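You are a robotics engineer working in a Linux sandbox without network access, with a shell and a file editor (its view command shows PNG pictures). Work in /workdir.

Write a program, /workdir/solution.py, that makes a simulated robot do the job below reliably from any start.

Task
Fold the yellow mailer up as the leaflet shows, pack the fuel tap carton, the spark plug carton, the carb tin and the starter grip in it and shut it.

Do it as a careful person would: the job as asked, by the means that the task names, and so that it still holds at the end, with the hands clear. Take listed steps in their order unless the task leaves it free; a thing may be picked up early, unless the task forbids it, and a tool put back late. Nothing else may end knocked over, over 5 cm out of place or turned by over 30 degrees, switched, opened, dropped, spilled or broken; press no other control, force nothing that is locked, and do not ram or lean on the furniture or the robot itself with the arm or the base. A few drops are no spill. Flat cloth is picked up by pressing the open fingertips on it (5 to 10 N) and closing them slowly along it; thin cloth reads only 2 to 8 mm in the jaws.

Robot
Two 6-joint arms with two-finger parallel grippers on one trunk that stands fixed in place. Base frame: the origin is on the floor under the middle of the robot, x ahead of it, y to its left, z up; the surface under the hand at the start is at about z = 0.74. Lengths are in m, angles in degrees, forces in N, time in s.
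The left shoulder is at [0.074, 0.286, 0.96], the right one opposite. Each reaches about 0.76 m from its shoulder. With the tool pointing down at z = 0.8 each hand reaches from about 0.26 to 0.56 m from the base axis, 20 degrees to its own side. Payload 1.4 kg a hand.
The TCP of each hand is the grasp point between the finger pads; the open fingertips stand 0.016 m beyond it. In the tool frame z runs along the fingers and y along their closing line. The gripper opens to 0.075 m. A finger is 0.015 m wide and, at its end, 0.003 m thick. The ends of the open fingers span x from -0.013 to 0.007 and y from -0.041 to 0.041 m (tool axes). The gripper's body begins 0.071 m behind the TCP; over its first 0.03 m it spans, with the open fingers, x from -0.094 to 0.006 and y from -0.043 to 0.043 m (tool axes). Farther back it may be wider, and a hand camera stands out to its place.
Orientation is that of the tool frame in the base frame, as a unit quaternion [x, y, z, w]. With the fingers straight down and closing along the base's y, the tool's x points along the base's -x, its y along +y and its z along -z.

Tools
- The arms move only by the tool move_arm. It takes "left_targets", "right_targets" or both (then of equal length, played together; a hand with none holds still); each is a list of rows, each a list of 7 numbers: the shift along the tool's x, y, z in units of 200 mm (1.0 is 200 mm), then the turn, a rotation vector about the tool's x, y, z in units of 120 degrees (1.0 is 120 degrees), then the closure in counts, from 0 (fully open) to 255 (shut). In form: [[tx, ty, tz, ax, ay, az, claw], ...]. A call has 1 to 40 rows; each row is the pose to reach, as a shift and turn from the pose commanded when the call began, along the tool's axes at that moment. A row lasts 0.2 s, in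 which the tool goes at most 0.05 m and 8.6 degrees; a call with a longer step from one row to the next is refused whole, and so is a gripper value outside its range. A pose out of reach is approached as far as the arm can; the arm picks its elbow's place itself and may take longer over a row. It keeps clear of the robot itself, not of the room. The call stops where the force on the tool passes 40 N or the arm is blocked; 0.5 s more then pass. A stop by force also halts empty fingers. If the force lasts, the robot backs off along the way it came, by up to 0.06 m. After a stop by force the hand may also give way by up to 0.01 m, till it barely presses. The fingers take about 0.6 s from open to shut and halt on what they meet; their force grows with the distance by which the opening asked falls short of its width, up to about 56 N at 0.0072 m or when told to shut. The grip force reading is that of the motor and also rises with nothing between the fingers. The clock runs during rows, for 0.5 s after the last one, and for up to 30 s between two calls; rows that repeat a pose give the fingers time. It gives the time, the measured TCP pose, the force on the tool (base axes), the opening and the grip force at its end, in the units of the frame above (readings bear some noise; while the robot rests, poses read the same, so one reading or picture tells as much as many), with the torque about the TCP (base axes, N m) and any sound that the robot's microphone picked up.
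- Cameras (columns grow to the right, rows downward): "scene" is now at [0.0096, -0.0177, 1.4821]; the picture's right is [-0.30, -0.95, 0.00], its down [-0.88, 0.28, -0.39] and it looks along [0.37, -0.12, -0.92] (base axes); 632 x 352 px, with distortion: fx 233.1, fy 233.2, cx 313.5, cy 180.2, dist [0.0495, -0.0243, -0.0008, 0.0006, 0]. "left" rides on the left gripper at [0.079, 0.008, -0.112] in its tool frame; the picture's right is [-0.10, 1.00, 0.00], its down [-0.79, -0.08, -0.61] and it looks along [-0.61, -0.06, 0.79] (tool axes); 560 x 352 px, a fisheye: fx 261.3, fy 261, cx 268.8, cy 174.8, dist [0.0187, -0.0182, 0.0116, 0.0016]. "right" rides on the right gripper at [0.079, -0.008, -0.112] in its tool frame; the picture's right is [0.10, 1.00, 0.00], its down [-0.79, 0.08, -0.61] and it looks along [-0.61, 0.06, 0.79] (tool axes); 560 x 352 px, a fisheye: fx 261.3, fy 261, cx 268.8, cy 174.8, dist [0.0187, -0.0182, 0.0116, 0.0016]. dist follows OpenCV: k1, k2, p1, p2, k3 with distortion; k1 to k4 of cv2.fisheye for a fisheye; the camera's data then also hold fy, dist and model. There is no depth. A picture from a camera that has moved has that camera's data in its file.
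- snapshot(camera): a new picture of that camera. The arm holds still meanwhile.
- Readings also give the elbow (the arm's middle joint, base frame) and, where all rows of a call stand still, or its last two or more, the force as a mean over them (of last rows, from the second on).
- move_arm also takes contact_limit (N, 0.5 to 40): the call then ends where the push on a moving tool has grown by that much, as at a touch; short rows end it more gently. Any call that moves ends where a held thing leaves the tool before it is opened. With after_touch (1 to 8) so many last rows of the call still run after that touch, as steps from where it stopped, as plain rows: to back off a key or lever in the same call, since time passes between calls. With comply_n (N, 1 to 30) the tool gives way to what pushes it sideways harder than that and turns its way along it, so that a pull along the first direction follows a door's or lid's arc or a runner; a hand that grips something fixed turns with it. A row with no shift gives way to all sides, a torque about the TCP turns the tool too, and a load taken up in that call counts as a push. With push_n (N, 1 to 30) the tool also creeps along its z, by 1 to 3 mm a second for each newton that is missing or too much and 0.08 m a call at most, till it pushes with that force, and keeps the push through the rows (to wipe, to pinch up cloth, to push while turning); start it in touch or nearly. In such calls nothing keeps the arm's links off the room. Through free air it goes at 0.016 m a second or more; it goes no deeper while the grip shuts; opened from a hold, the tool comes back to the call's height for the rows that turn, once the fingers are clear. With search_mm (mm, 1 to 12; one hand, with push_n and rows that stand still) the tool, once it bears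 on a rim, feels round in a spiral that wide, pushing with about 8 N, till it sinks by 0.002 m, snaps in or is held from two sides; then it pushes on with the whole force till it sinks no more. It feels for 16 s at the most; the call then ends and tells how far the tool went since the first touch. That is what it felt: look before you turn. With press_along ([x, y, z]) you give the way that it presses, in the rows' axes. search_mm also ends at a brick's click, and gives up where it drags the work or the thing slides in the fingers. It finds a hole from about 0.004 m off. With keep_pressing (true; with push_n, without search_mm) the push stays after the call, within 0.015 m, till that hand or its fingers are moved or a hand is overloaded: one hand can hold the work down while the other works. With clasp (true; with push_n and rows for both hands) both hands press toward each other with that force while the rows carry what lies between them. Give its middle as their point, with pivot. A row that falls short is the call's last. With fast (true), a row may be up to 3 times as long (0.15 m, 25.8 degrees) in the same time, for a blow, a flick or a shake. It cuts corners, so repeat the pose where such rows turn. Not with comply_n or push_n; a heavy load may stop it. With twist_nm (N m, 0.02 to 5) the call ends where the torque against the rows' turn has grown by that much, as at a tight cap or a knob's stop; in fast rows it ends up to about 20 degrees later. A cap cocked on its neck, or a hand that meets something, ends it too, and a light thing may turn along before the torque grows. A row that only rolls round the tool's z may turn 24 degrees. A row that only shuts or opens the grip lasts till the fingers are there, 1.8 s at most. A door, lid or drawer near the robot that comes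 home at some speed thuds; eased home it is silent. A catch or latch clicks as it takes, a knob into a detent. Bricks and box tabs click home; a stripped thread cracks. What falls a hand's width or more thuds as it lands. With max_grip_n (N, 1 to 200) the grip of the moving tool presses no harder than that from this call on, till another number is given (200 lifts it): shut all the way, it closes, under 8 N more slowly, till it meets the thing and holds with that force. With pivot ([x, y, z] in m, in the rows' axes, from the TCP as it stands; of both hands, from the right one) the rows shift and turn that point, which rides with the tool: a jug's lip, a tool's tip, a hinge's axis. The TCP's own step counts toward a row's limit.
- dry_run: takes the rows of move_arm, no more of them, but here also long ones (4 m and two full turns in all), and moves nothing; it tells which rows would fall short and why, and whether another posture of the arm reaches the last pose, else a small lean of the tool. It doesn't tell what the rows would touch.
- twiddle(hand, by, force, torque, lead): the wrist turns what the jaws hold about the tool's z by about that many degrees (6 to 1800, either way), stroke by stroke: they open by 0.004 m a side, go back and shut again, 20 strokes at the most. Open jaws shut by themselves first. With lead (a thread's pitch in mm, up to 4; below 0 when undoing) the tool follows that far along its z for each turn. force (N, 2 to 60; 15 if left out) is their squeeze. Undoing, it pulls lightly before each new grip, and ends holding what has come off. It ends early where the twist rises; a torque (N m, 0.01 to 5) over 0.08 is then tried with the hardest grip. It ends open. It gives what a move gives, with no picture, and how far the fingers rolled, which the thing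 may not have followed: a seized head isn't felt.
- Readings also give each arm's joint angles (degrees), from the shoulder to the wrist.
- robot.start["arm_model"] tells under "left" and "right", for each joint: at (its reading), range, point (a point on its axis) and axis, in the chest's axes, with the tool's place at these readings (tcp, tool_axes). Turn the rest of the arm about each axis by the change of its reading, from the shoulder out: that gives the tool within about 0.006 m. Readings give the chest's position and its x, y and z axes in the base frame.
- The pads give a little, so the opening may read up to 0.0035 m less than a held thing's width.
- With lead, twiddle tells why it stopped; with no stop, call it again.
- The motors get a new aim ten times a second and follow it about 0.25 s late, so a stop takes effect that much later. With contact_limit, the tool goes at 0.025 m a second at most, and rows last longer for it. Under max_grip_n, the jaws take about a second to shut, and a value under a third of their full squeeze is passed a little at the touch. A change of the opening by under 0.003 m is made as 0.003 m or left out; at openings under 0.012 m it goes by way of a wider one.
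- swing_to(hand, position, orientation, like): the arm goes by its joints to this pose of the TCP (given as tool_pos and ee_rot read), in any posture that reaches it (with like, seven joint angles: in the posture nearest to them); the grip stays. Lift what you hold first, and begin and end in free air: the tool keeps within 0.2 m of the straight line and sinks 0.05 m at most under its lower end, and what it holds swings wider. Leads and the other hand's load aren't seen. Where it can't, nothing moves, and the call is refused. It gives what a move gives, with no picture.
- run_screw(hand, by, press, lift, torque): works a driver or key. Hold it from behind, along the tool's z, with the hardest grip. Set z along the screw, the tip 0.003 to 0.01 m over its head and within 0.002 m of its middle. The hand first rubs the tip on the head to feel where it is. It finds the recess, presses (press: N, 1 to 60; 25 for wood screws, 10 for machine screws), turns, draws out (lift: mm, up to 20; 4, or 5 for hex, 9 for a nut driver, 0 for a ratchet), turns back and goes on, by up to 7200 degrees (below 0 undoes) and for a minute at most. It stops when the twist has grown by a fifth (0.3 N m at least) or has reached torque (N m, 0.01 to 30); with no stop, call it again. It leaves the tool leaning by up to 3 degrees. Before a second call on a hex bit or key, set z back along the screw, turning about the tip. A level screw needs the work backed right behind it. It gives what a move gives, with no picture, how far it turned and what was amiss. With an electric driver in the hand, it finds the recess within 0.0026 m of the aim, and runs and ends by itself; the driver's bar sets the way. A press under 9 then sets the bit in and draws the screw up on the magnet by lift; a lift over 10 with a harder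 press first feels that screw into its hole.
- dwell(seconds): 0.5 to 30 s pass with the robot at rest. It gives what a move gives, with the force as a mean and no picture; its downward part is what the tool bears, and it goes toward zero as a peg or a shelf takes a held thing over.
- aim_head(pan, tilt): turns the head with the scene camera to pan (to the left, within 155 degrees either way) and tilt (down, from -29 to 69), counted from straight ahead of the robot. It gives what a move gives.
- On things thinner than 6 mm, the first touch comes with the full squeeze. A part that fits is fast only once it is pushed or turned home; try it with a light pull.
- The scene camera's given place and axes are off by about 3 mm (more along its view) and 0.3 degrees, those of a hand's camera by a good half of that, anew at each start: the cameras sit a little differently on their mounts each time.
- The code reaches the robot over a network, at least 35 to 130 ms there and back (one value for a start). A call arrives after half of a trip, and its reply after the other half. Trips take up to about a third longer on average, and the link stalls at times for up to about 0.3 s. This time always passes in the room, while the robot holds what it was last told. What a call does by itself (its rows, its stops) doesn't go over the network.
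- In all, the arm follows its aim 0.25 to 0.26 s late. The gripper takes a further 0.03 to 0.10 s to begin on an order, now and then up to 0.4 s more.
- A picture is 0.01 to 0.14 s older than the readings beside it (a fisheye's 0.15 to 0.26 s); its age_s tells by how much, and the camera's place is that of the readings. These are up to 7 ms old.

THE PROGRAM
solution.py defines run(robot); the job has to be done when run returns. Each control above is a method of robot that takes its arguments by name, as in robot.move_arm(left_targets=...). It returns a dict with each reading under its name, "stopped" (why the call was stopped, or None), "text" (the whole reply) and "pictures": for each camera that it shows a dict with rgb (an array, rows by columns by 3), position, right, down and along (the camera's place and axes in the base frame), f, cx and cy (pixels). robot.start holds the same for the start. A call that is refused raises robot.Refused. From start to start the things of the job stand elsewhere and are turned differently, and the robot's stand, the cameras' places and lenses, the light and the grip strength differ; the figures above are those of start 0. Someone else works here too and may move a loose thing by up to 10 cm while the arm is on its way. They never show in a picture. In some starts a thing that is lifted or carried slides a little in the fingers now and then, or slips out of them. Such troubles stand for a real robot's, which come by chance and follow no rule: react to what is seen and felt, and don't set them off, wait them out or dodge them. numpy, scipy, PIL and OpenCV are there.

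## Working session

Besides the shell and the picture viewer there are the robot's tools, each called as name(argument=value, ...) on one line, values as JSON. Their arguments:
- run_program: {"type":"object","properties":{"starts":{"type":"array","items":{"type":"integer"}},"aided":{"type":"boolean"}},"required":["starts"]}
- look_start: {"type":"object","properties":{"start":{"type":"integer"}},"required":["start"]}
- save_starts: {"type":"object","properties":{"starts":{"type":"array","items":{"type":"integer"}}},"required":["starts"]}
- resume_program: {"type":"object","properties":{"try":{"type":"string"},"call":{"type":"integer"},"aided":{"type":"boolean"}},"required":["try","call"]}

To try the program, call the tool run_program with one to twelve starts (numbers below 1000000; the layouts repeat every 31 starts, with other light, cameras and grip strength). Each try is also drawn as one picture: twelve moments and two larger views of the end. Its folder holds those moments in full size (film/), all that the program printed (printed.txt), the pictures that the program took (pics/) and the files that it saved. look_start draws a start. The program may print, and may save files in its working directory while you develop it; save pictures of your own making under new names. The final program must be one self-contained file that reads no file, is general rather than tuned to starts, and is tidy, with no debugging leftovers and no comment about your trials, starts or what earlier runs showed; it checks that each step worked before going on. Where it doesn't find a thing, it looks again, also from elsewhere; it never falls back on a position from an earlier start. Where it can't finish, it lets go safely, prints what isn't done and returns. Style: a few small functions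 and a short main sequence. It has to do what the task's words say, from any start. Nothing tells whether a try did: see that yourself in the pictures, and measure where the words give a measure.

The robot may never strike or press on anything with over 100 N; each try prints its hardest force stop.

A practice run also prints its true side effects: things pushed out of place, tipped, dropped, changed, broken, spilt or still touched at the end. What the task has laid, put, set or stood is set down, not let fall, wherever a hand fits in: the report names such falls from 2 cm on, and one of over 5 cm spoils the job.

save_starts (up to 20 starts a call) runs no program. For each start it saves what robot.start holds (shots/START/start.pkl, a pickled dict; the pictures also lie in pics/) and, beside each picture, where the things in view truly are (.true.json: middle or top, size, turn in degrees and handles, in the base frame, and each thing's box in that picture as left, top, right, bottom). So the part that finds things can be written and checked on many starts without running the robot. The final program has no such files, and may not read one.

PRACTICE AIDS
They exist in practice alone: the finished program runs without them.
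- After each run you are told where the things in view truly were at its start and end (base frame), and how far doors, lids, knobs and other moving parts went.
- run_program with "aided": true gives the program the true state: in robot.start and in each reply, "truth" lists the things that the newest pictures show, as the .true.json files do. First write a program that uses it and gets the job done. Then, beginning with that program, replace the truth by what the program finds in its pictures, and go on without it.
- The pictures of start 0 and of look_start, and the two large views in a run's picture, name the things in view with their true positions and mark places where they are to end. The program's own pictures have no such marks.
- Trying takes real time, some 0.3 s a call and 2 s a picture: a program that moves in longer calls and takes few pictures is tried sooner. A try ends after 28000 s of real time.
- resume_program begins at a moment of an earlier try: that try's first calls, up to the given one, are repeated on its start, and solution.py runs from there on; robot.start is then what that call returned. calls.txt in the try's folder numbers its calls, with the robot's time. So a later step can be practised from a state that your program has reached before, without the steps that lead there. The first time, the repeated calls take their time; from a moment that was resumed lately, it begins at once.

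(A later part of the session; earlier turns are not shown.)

```bash
cd /workdir && for s in 2039 2023; do echo "#### $s"; sed -n '/^== 1 /,$p' runs/090_start$s/log.txt | grep -v -E "\[(4[0-9][0-9]|3[0-9][0-9]) -" | sed 's/^  \. //; s/ e \[/e[/' | tr -s ' ' | tr '\n' '|' | cut -c1-3000; echo; done; echo; echo "front set after step 2 in earlier runs:"; for d in runs/08[0458]_*; do grep -B1 "^== 2 " $d/log.txt | grep -o "front=[0-9/]*" | tr '\n' ' '; done; echo; for d in runs/08[0458]_*; do sed -n '/^== 1 /,/^== 2 /p' $d/log.txt | grep -o "LBe=[0-9/-]*" | sed 's/LBe=//' | tr '\n' ','; echo -n ' '; done
```

```text
#### 2039
== 1 make room c108 t112|129 R [50 45 2]e[-2 -2 1] w 0|131 L [92 -164 14]e[2 0 3] w 30|132 L [92 -135 46]e[0 15 -3] w 30| peek c137 box[0 0 0] tilt0 LBe=6| L [92 -120 42] R [47 43 2]|138 L [92 -176 49]e[-2 0 -3] w 30|139 R [50 45 82]e[-1 0 -2] w 0| SAY the ear has not curled up|145 L [0 -297 229]e[-1 0 -3] w 0|146 R [-5 -298 229]e[0 0 -3] w 0|154 R [50 45 2]e[-3 -2 0] w 0|156 L [92 -164 14]e[0 0 3] w 30|157 L [92 -135 46]e[-1 6 -5] w 30| peek c162 box[1 -1 0] tilt0 LBe=47| L [91 -129 40] R [47 43 2]|163 L [92 -176 49]e[-1 0 -2] w 30|164 R [50 45 82]e[0 1 -2] w 0|172 R [-82 20 2]e[-3 0 1] w 0|174 L [112 -164 35]e[1 -1 1] w 55|175 L [112 -98 26]e[0 -2 0] w 55|176 L [-6 -96 192]e[-8 -1 0] w 55| peek c181 box[2 0 0] tilt1 back=-2 LBe=37| L [-15 -96 192] R [-84 20 3]|182 L [112 -96 25]e[-2 2 6] w 55|182 R [-77 20 13]e[-5 1 -7] w 0|183 L [112 -179 63]e[-2 1 -2] w 55|184 R [-77 20 93]e[-2 0 -4] w 0| look7 c189 [345 0 2] err[-1 0 0] mis0.02 front=9/10 LBe=16/17| CHECK FAILED|192 R [50 45 2]e[-3 -3 0] w 0|194 L [92 -164 14]e[1 -1 3] w 30|195 L [92 -135 46]e[-1 15 -3] w 30| peek c200 box[1 0 0] tilt0 LBe=57| L [91 -120 42] R [47 42 2]|201 L [92 -176 49]e[1 1 -2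] w 30|202 R [50 45 82]e[-1 -1 -5] w 0| look8 c207 [345 0 2] err[0 0 0] mis0.02 LBe=26/26|210 R [-82 20 2]e[-2 0 1] w 0|212 L [112 -164 35]e[0 -1 3] w 55|213 L [112 -98 26]e[1 -3 2] w 55|214 L [-6 -96 192]e[-12 1 2] w 55| peek c219 box[0 0 0] tilt0 front=0 LBe=38| L [-19 -94 195] R [-84 20 3]|220 L [112 -96 25]e[-1 1 6] w 55|220 R [-77 20 13]e[-5 0 -7] w 0|221 L [112 -179 63]e[-3 0 -3] w 55|222 R [-77 20 93]e[0 -1 -3] w 0| look9 c227 [346 2 3] err[0 -1 1] mis0.02 front=9/10 LBe=16/17| CHECK FAILED|TROUBLE crease the front wall|

#### 2023
== 1 make room c123 t143|145 R [50 45 2]e[-2 -2 -2] w 0|147 L [92 -164 14]e[1 0 3] w 30|148 L [92 -135 46]e[-2 -2 -5] w 30| peek c153 box[0 0 0] tilt0 LBe=37| L [90 -137 40] R [48 43 0]|154 L [92 -176 49]e[0 -1 -3] w 30|155 R [50 45 82]e[-1 0 -3] w 0|163 R [-82 20 2]e[-1 0 -1] w 0|165 L [112 -164 35]e[0 -3 1] w 55|166 L [112 -98 26]e[1 -3 1] w 55|167 L [-6 -96 192]e[0 -4 -2] w 55| peek c172 box[-39 0 0] tilt66 front=65 LBe=63 Lw=-4 lid=-4| L [-6 -100 190] R [-83 20 1]|173 L [112 -96 25]e[-1 -2 0] w 55|173 R [-77 20 13]e[-2 -1 -5] w 0|174 L [112 -179 63]e[-2 0 -4] w 55|175 R [-77 20 93]e[0 -1 -3] w 0|== 2 crease the front wall c181 t278|


front set after step 2 in earlier runs:
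front=31/29 front=31/30 front=29/28 front=30/29 front=28/28 front=34/29 front=32/30 front=29/28 front=29/28 front=26/29 front=31/29 front=30/30 front=32/30 front=30/29 front=29/29 front=31/29 front=33/31 front=22/26 front=30/29 front=29/29 front=32/30 front=29/28 front=30/29 front=30/29 front=30/29 front=30/28 front=29/29 front=30/29 front=29/28 front=32/31 front=28/28 front=29/29 front=29/29 front=30/29 front=30/28 front=31/29 front=29/28 front=30/29 front=30/30 front=30/29 front=30/28 front=29/28 
13/14,20/21, 12/13,24/24, 12/14,36/33, 13/14,26/26, 14/17,39/39, 14/15,26/24, 12/14,21/22, 11/12,28/28, 15/16,24/24, 15/16,29/28, 13/14,27/26, 13/13,22/21, 11/14,19/20, 13/14,26/25, 12/13,37/34, 12/13,28/27, 11/13,17/18, 6/6,40/38, 14/14,26/25, 13/14,20/21, 12/14,21/22, 14/15,35/33, 12/14,34/32, 13/14,28/27, 12/13,36/34, 12/14,37/35, 10/12,24/23, 13/14,37/35, 12/13,27/26, 11/13,19/19, 13/14,26/24, 11/13,20/20, 12/14,29/28, 14/16,28/27, 13/14,30/29, 12/14,28/28, 12/14,30/29, 2/3,2/3,16/18,37/35, 13/14,18/18, 14/16,31/30, 12/15,28/27, 11/13,24/24, 
```

```bash
cd /workdir && ls runs/089_start2019/pics | grep png | awk -F_ '$1>425' | tr '\n' ' '; python3 - <<'E'
import cv2,glob,numpy as np
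d='runs/089_start2019/pics/'
F=[f for f in sorted(glob.glob(d+'*.png')) if int(f.split('/')[-1][:3])>425 and 'scene' in f]
T=[]
for f in F[:12]:
    t=cv2.resize(cv2.imread(f)[105:235,215:375],None,fx=2,fy=2,interpolation=cv2.INTER_CUBIC); cv2.putText(t,f.split('/')[-1][:3],(4,16),0,0.6,(255,255,255),2); T.append(t)
T+=[0*T[0]]*(-len(T)%4)
cv2.imwrite('v/a.png',np.vstack([np.hstack(T[i:i+4]) for i in range(0,len(T),4)]))
E
```

```text
444_scene.png 445_left.png 446_right.png 448_scene.png 449_left.png 450_right.png 457_scene.png 458_left.png 459_right.png 462_right.png 476_right.png 479_scene.png 480_left.png 481_right.png 484_right.png 487_right.png 501_right.png 504_scene.png 505_left.png 506_right.png 509_left.png 523_left.png 526_scene.png 527_left.png 528_right.png 531_left.png 545_left.png 548_scene.png 549_left.png 550_right.png 555_scene.png 556_left.png 557_right.png 564_scene.png 565_left.png 566_right.png 569_left.png 
```

View /workdir/v/a.png

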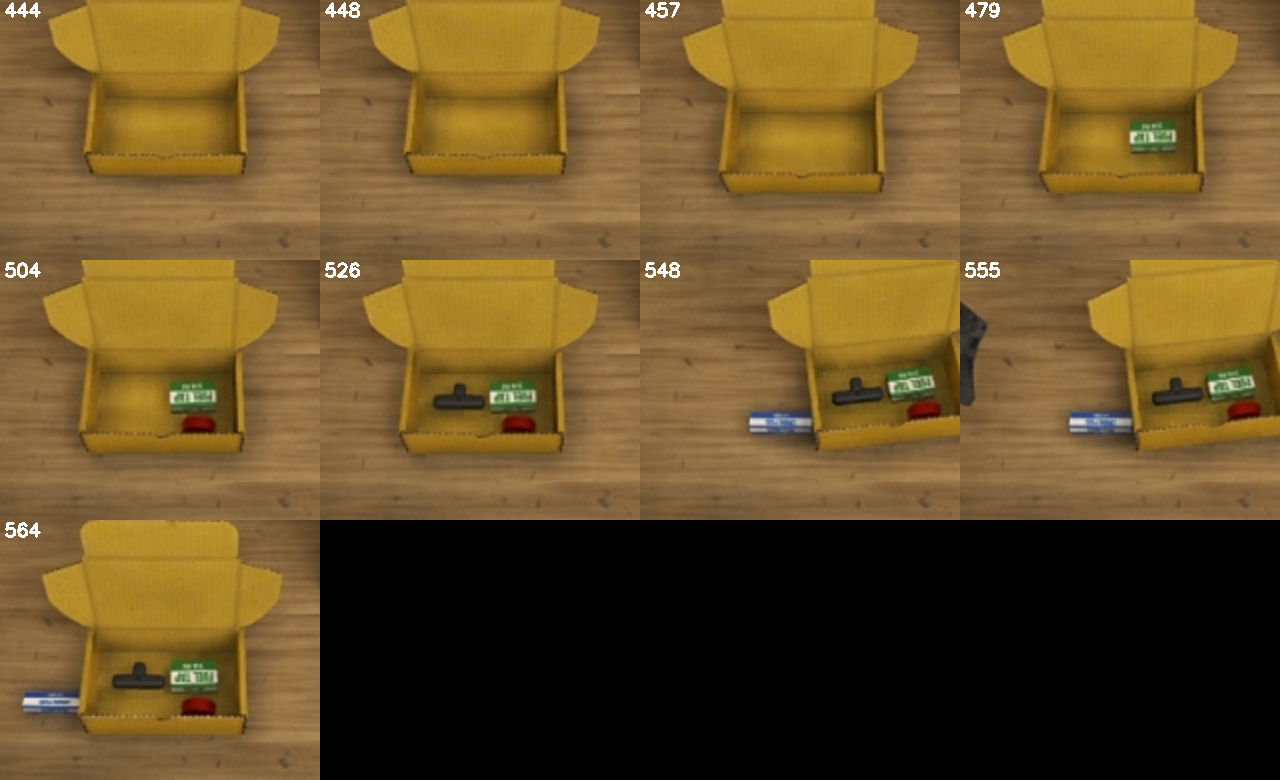

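```bash
cd /workdir; ls; wc -l s/*.py
```

```text
__pycache__
boards.json
boards.py
cal.pkl
cal1.py
cal2.py
cal3.py
cal4.py
cam.py
chk.py
crop.py
dry.py
ed.py
fin.sh
fitarm.py
guard.py
guard2.py
guardD.pkl
inside.py
items.py
kin.py
leaf.py
leafmove.py
leaftrack.py
lg.sh
lib0.py
lk.py
log.txt
lp.sh
ls.sh
lv.sh
m.py
m_059.py
m_fold.py
m_old_shut.py
m_walls.py
mk.sh
mont.py
near.py
opt.py
pics
pink.py
room.py
runs
s
s_084
s_087
shots
sol_087.py
sol_089.py
solution.py
sq.py
src
start0
t.py
t0.py
t1.py
t2.py
top.py
top2.py
up.py
v
vis.py
   86 s/a_geom.py
  132 s/b_arm.py
   44 s/c_box.py
  238 s/d_eye.py
  188 s/e_rig.py
  206 s/f_items.py
  281 s/g_flat.py
  236 s/h_walls.py
  144 s/i_shut.py
   78 s/j_main.py
  131 s/z_dev.py
 1764 total
```

```bash
cd /workdir; cat s/a_geom.py s/b_arm.py s/c_box.py
```

```text
"""Folds the yellow mailer, packs the four items in it and shuts it.

The arms are soft and read some degrees off, so they are first calibrated against pictures of the flat blank. Creased
card springs back, so each panel is bent well past its place. STEPS, at the end, lists the work with a check for each step.
"""
import itertools
import re
from collections import namedtuple
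from contextlib import suppress
from functools import partial

import cv2
import numpy as np
from scipy import ndimage
from scipy.linalg import block_diag
from scipy.spatial.transform import Rotation

# Lengths are in mm and angles in degrees; a pose is a 4x4 matrix.
EX, EY, EZ = np.eye(3)
SIDE = {'left': 1, 'right': -1}
BOTH = LEFT, RIGHT = 1, -1


class Trouble(Exception):
    """A step did not work."""


# ---- Geometry ----

def unit(v):
    v = np.asarray(v, float)
    return v / (np.linalg.norm(v, axis=-1, keepdims=True) + 1e-12)


def frame(rot=np.eye(3), at=(0, 0, 0)):
    pose = np.eye(4)
    pose[:3, :3], pose[:3, 3] = rot, at
    return pose


def shift(x=0, y=0, z=0):
    return frame(at=(x, y, z))


def turn(axis, angle, about=(0, 0, 0)):
    rot = cv2.Rodrigues(np.asarray(axis, float) * np.radians(angle))[0]
    return frame(rot, about - rot @ np.asarray(about, float))


def inv(pose):
    return frame(pose[:3, :3].T, -pose[:3, :3].T @ pose[:3, 3])


def apply(pose, points):
    return np.asarray(points, float) @ pose[:3, :3].T + pose[:3, 3]


def rotvec(rot):
    return Rotation.from_matrix(rot).as_rotvec(degrees=True)


def gap(a, b):
    """Shift and turn (a rotation vector) that take pose a to pose b."""
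    return np.r_[b[:3, 3] - a[:3, 3], rotvec(b[:3, :3] @ a[:3, :3].T)]


def nudge(pose, step):
    """A pose moved by such a shift and turn."""
    return frame(turn(step[3:], 1)[:3, :3] @ pose[:3, :3], pose[:3, 3] + step[:3])


def twist(axis, about, at):
    """What one degree about an axis does to a pose at a point."""
    return np.r_[np.radians(np.cross(axis, at - about)), axis]


def on_table(x, y, yaw=0):
    return shift(x, y, 740) @ turn(EZ, yaw)


def place_of(pose):
    """The x, y and yaw of something that lies on the table."""
    return np.r_[pose[:2, 3], np.degrees(np.arctan2(pose[1, 0], pose[0, 0]))]


TABLE = on_table(0, 0)


# ---- The arms ----

class Arm:
    """One arm's kinematics, and a model of how its true pose differs from its readings."""
    JOINTS = [0, 1, 3, 4, 5, 6]
    STIFFNESS = np.array([80, 80, 80, 10, 10, 10])
    MIDDLE = np.array([30, 40, 90, 40, 90, 0])
    # Expected size of: joint offsets, joint gains, sag per N m, base tilt, base shift, camera shift, camera turn.
    SPREAD = np.r_[0.7, 1.5, 1.5, 4, 1.5, 1.5, [0.5] * 6, 0.1, 0.15, 0.6, 0.6, 0.5, 1, 12, 4, 4, [1.5] * 3, [0.25] * 3]

    def __init__(self, start, name):
        model, chest = start['arm_model'][name], np.array(start['chest position'])
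        self.name, self.side = name, SIDE[name]
        self.at, self.range, self.axes = (np.array(model[k])[self.JOINTS] for k in ('at', 'range', 'axis'))
        self.axes = unit(self.axes)
        self.points = 1000 * (np.array(model['point'])[self.JOINTS] + chest)
        self.home = frame(Rotation.from_matrix(np.transpose(model['tool_axes'])).as_matrix(), 1000 * (model['tcp'] + chest))
        self.error = np.zeros(len(self.SPREAD))
        self.read(start)
        self.set_aim((self.q, np.zeros(3), self.width))
        self.mount = inv(self.reading) @ camera_pose(start['pictures'][name])

    def read(self, reply):
        name = self.name
        self.reading = frame(Rotation.from_quat(reply[name + '_ee_rot']).as_matrix(), 1000 * np.array(reply[name + '_tool_pos']))
        self.angles, self.width = list(reply[name + '_joint angles']), 1000 * reply[name + '_grip_width']
        self.q = self.solve(self.reading, np.array(self.angles)[self.JOINTS], self.nominal)[0]

    def nominal(self, q):
        """The tool's pose at these joint angles, with each joint's place and axis."""
        pose, points, axes = np.eye(4), [], []
        for point, axis, angle in zip(self.points, self.axes, q - self.at):
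            points.append(apply(pose, point))
            axes.append(pose[:3, :3] @ axis)
            pose = pose @ turn(axis, angle, point)
        return pose @ self.home, np.array(points), np.array(axes)

    def joint_terms(self, q):
        """How each offset, gain and sag coefficient enters the joint angles."""
        tool, points, axes = self.nominal(q)
        masses = np.array([1.4, 1.0, 0.8, 0.7])
        centres = np.array([points[1:3].mean(0), points[2:4].mean(0), points[3::2].mean(0), apply(tool, [0, 0, -110])])
        torque = [np.cross(masses[i:] @ (centres[i:] - points[i + 1]), -0.0098 * EZ) @ axes[i + 1] for i in range(4)]
        return np.c_[np.eye(6), np.diag((q - self.MIDDLE) / 57), np.eye(6)[:, 1:5] * torque]

    def actual(self, q):
        """Like nominal, for where the arm truly is at these readings."""
        error = self.error
        tool, points, axes = self.nominal(q + self.joint_terms(q) @ error[:16])
        base = shift(*error[18:21]) @ turn([*error[16:18], 0], 1, self.points[0])
        return base @ tool, apply(base, points), axes @ base[:3, :3].T

    def camera(self, q):
        """The hand camera's true pose, and its change with each term of the error."""
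        tool, points, axes = self.actual(q)
        pose = tool @ self.mount @ nudge(np.eye(4), self.error[21:])
        at, rot = pose[:3, 3], pose[:3, :3]
        joints = np.array([twist(a, p, at) for a, p in zip(axes, points)]).T
        return pose, np.c_[joints @ self.joint_terms(q), twist(EX, points[0], at), twist(EY, points[0], at),
                           np.eye(6)[:, :3], np.kron(np.eye(2), rot)]

    def solve(self, pose, q, forward):
        """Joint angles near q that give this pose, and by how much they miss it."""
        weight = np.array([1, 1, 1, 3, 3, 3])
        for _ in range(40):
            tool, points, axes = forward(q)
            miss = gap(tool, pose) * weight
            if np.linalg.norm(miss) < 0.03:
                break
            jac = np.c_[np.radians(np.cross(axes, tool[:3, 3] - points)), axes].T * weight[:, None]
            step = jac.T @ np.linalg.solve(jac @ jac.T + 0.01 * np.eye(6), miss)
            q = np.clip(q + step * min(1, 25 / np.abs(step).max()), *self.range.T)
        return q, np.linalg.norm(miss)

    def tips(self, q):
        return self.actual(q)[0] @ shift(z=16)

    def reach(self, tips, q, slack=15):
        """Joint angles near q that truly bring the fingertips to this pose; to get far, the hand may lean by slack."""
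        axis = unit(np.cross(tips[:3, 2], tips[:3, 3] - self.points[1]))
        for lean in np.arange(0, slack + 1, 1.5):
            found, miss = self.solve(turn(axis, lean, tips[:3, 3]) @ tips @ shift(z=-16), q, self.actual)
            if miss < 1 and found[2] > 18:
                return found
        raise Trouble(f'the {self.name} hand cannot reach {tips[:3, 3].round()}')

    def pressing(self, q, force):
        """The pose to command so that the soft joints push with this force at q, as far as they can without a stop."""
        tool, points, axes = self.actual(q)
        torque = np.cross(axes, apply(tool, [0, 0, 16]) - points) @ force / 1000
        bend = np.degrees(torque / self.STIFFNESS)
        trail = np.linalg.norm(np.radians(bend) @ np.cross(axes, tool[:3, 3] - points))
        return self.nominal(q + bend * 108 / max(trail, 108))[0]

    def set_aim(self, aim):
        self.aim, self.command = aim, self.pressing(*aim[:2])

    def targets(self, aims):
        """The rows of move_arm for these aims."""
        steps = [(inv(self.command) @ self.pressing(q, force), opening) for q, force, opening in aims]
        return [np.r_[step[:3, 3] / 200, rotvec(step[:3, :3]) / 120, np.clip(255 - 3.4 * opening, 0, 255)].tolist()
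                for step, opening in steps]

    # Balls (x, y, z, radius) that outline a finger, half of the hand, the wrist and the forearm.
    BALLS = [np.array(b, float) for b in (
        [(8, 5, 14, 4), (4, 14, -5, 5), (8, 17, -36, 9), (-27, 13, -23, 6), (-62, 26, -53, 8), (4, 22, -64, 11), (-93, 19, -72, 9)],
        [(-88, 29, -97, 9), (-6, 44, -91, 8), (-50, 36, -110, 12), (-43, 0, -140, 28), (-44, 0, -175, 33),
         (104, 6, -120, 9), (90, 6, -136, 11), (80, 8, -112, 10), (48, 0, -108, 11)],
        [(73, -12, -3, 24), (68, -12, 32, 23), (2, 16, 56, 34), (9, -17, 54, 36), (-64, 6, -5, 26)],
        [(-20, 0, 13, 44), (18, 0, 50, 35), (12, 0, 100, 37), (20, 0, 150, 35), (20, 0, 200, 35)])]

    def outline(self, joints, opening):
        """Balls that outline the hand, wrist and forearm, from the result of nominal or actual."""
        tool, points, axes = joints
        wrist, mirror = apply(tool, [-44, 0, -166]), np.diag([1, -1, 1, 1])
        back, fore = unit(points[3] - wrist), unit(points[2] - points[3])
        finger = shift(0, opening / 2)
        frames = [(tool @ finger, 0), (tool @ mirror @ finger, 0), (tool, 1), (tool @ mirror, 1),
                  (frame(np.c_[axes[4], axes[3], back], wrist), 2), (frame(np.c_[np.cross(axes[3], fore), axes[3], fore], points[3]), 3)]
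        return np.vstack([np.c_[apply(f, self.BALLS[i][:, :3]), self.BALLS[i][:, 3]] for f, i in frames])


def off_stand(balls):
    """The clearance between balls and the beam that the arms stand on."""
    return (np.hypot(np.maximum(balls[:, 0] - 152, 0), balls[:, 2] - np.clip(balls[:, 2], 797, 863)) - balls[:, 3]).min()


def camera_pose(picture):
    axes = np.transpose([picture[k] for k in ('right', 'down', 'along')])
    return frame(Rotation.from_matrix(axes).as_matrix(), 1000 * np.asarray(picture['position']))


# ---- The mailer's shape ----

def mirrored(points):
    return [(x, -y) for x, y in points[::-1]]


def blank_panels():
    """Each panel's parent, a point on its crease, the way it extends from there, and its outline, in the flat blank.

    The blank's x runs from the front wall to the lid and its y to the left; side is 1 (left) or -1 (right).
    """
    def whole(half):
        return half + mirrored(half)

    panels = {'base': (None, None, None, whole([(66.5, 108.2), (-66.5, 108.2)])),
              'front': ('base', (-66.5, 0), -EX, whole([(-66.5, 104.9), (-129.5, 104.9), (-129.5, 12), (-121, 8.5), (-117.5, 0.1)])),
              'back': ('base', (66.5, 0), EX, whole([(129.5, 104.9), (66.5, 104.9)])),
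              'lid': ('back', (129.5, 0), EX, whole([(259.5, 97.4), (129.5, 97.4)])),
              'tuck': ('lid', (259.5, 0), EX, whole([(316.5, 74.5), (311.2, 87.2), (298.5, 92.5), (259.5, 92.5)]))}
    ear = [(126, 104.9), (126, 143), (110, 167.2), (74, 167.2), (70, 163), (70, 104.9)]
    inner = [(63.5, 178.1), (60.5, 238.3), (47, 238.3), (46, 241), (24.5, 241), (23.5, 238.3)]
    inner += [(-x, y) for x, y in inner[::-1]]
    wing = [(255, 97.4), (235, 151.5), (183, 151.5), (150, 128), (135, 110), (131, 97.4)]
    for side in (1, -1):
        for name, parent, crease, outline in (
                ('front ear', 'front', 104.9, [(-x, y) for x, y in ear[::-1]]), ('back ear', 'back', 104.9, ear),
                ('outer', 'base', 108.2, [(67, 108.2), (67, 171.2), (-67, 171.2), (-67, 108.2)]),
                ('top', ('outer', side), 171.2, [(65, 171.2), (65, 178.1), (-65, 178.1), (-65, 171.2)]),
                ('inner', ('top', side), 178.1, inner), ('wing', 'lid', 97.4, wing)):
            panels[name, side] = (parent, (0, side * crease), side * EY, outline if side > 0 else mirrored(outline))
    return panels


PANELS = blank_panels()


def panel_poses(angles):
    """Where each panel of the flat blank goes when the creases stand at these angles."""
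    poses = {'base': np.eye(4)}
    for name, (parent, crease, way, _) in list(PANELS.items())[1:]:
        poses[name] = poses[parent] @ turn(np.cross(way, EZ), angles.get(name, 0), (*crease, 1.5))
    return poses
```

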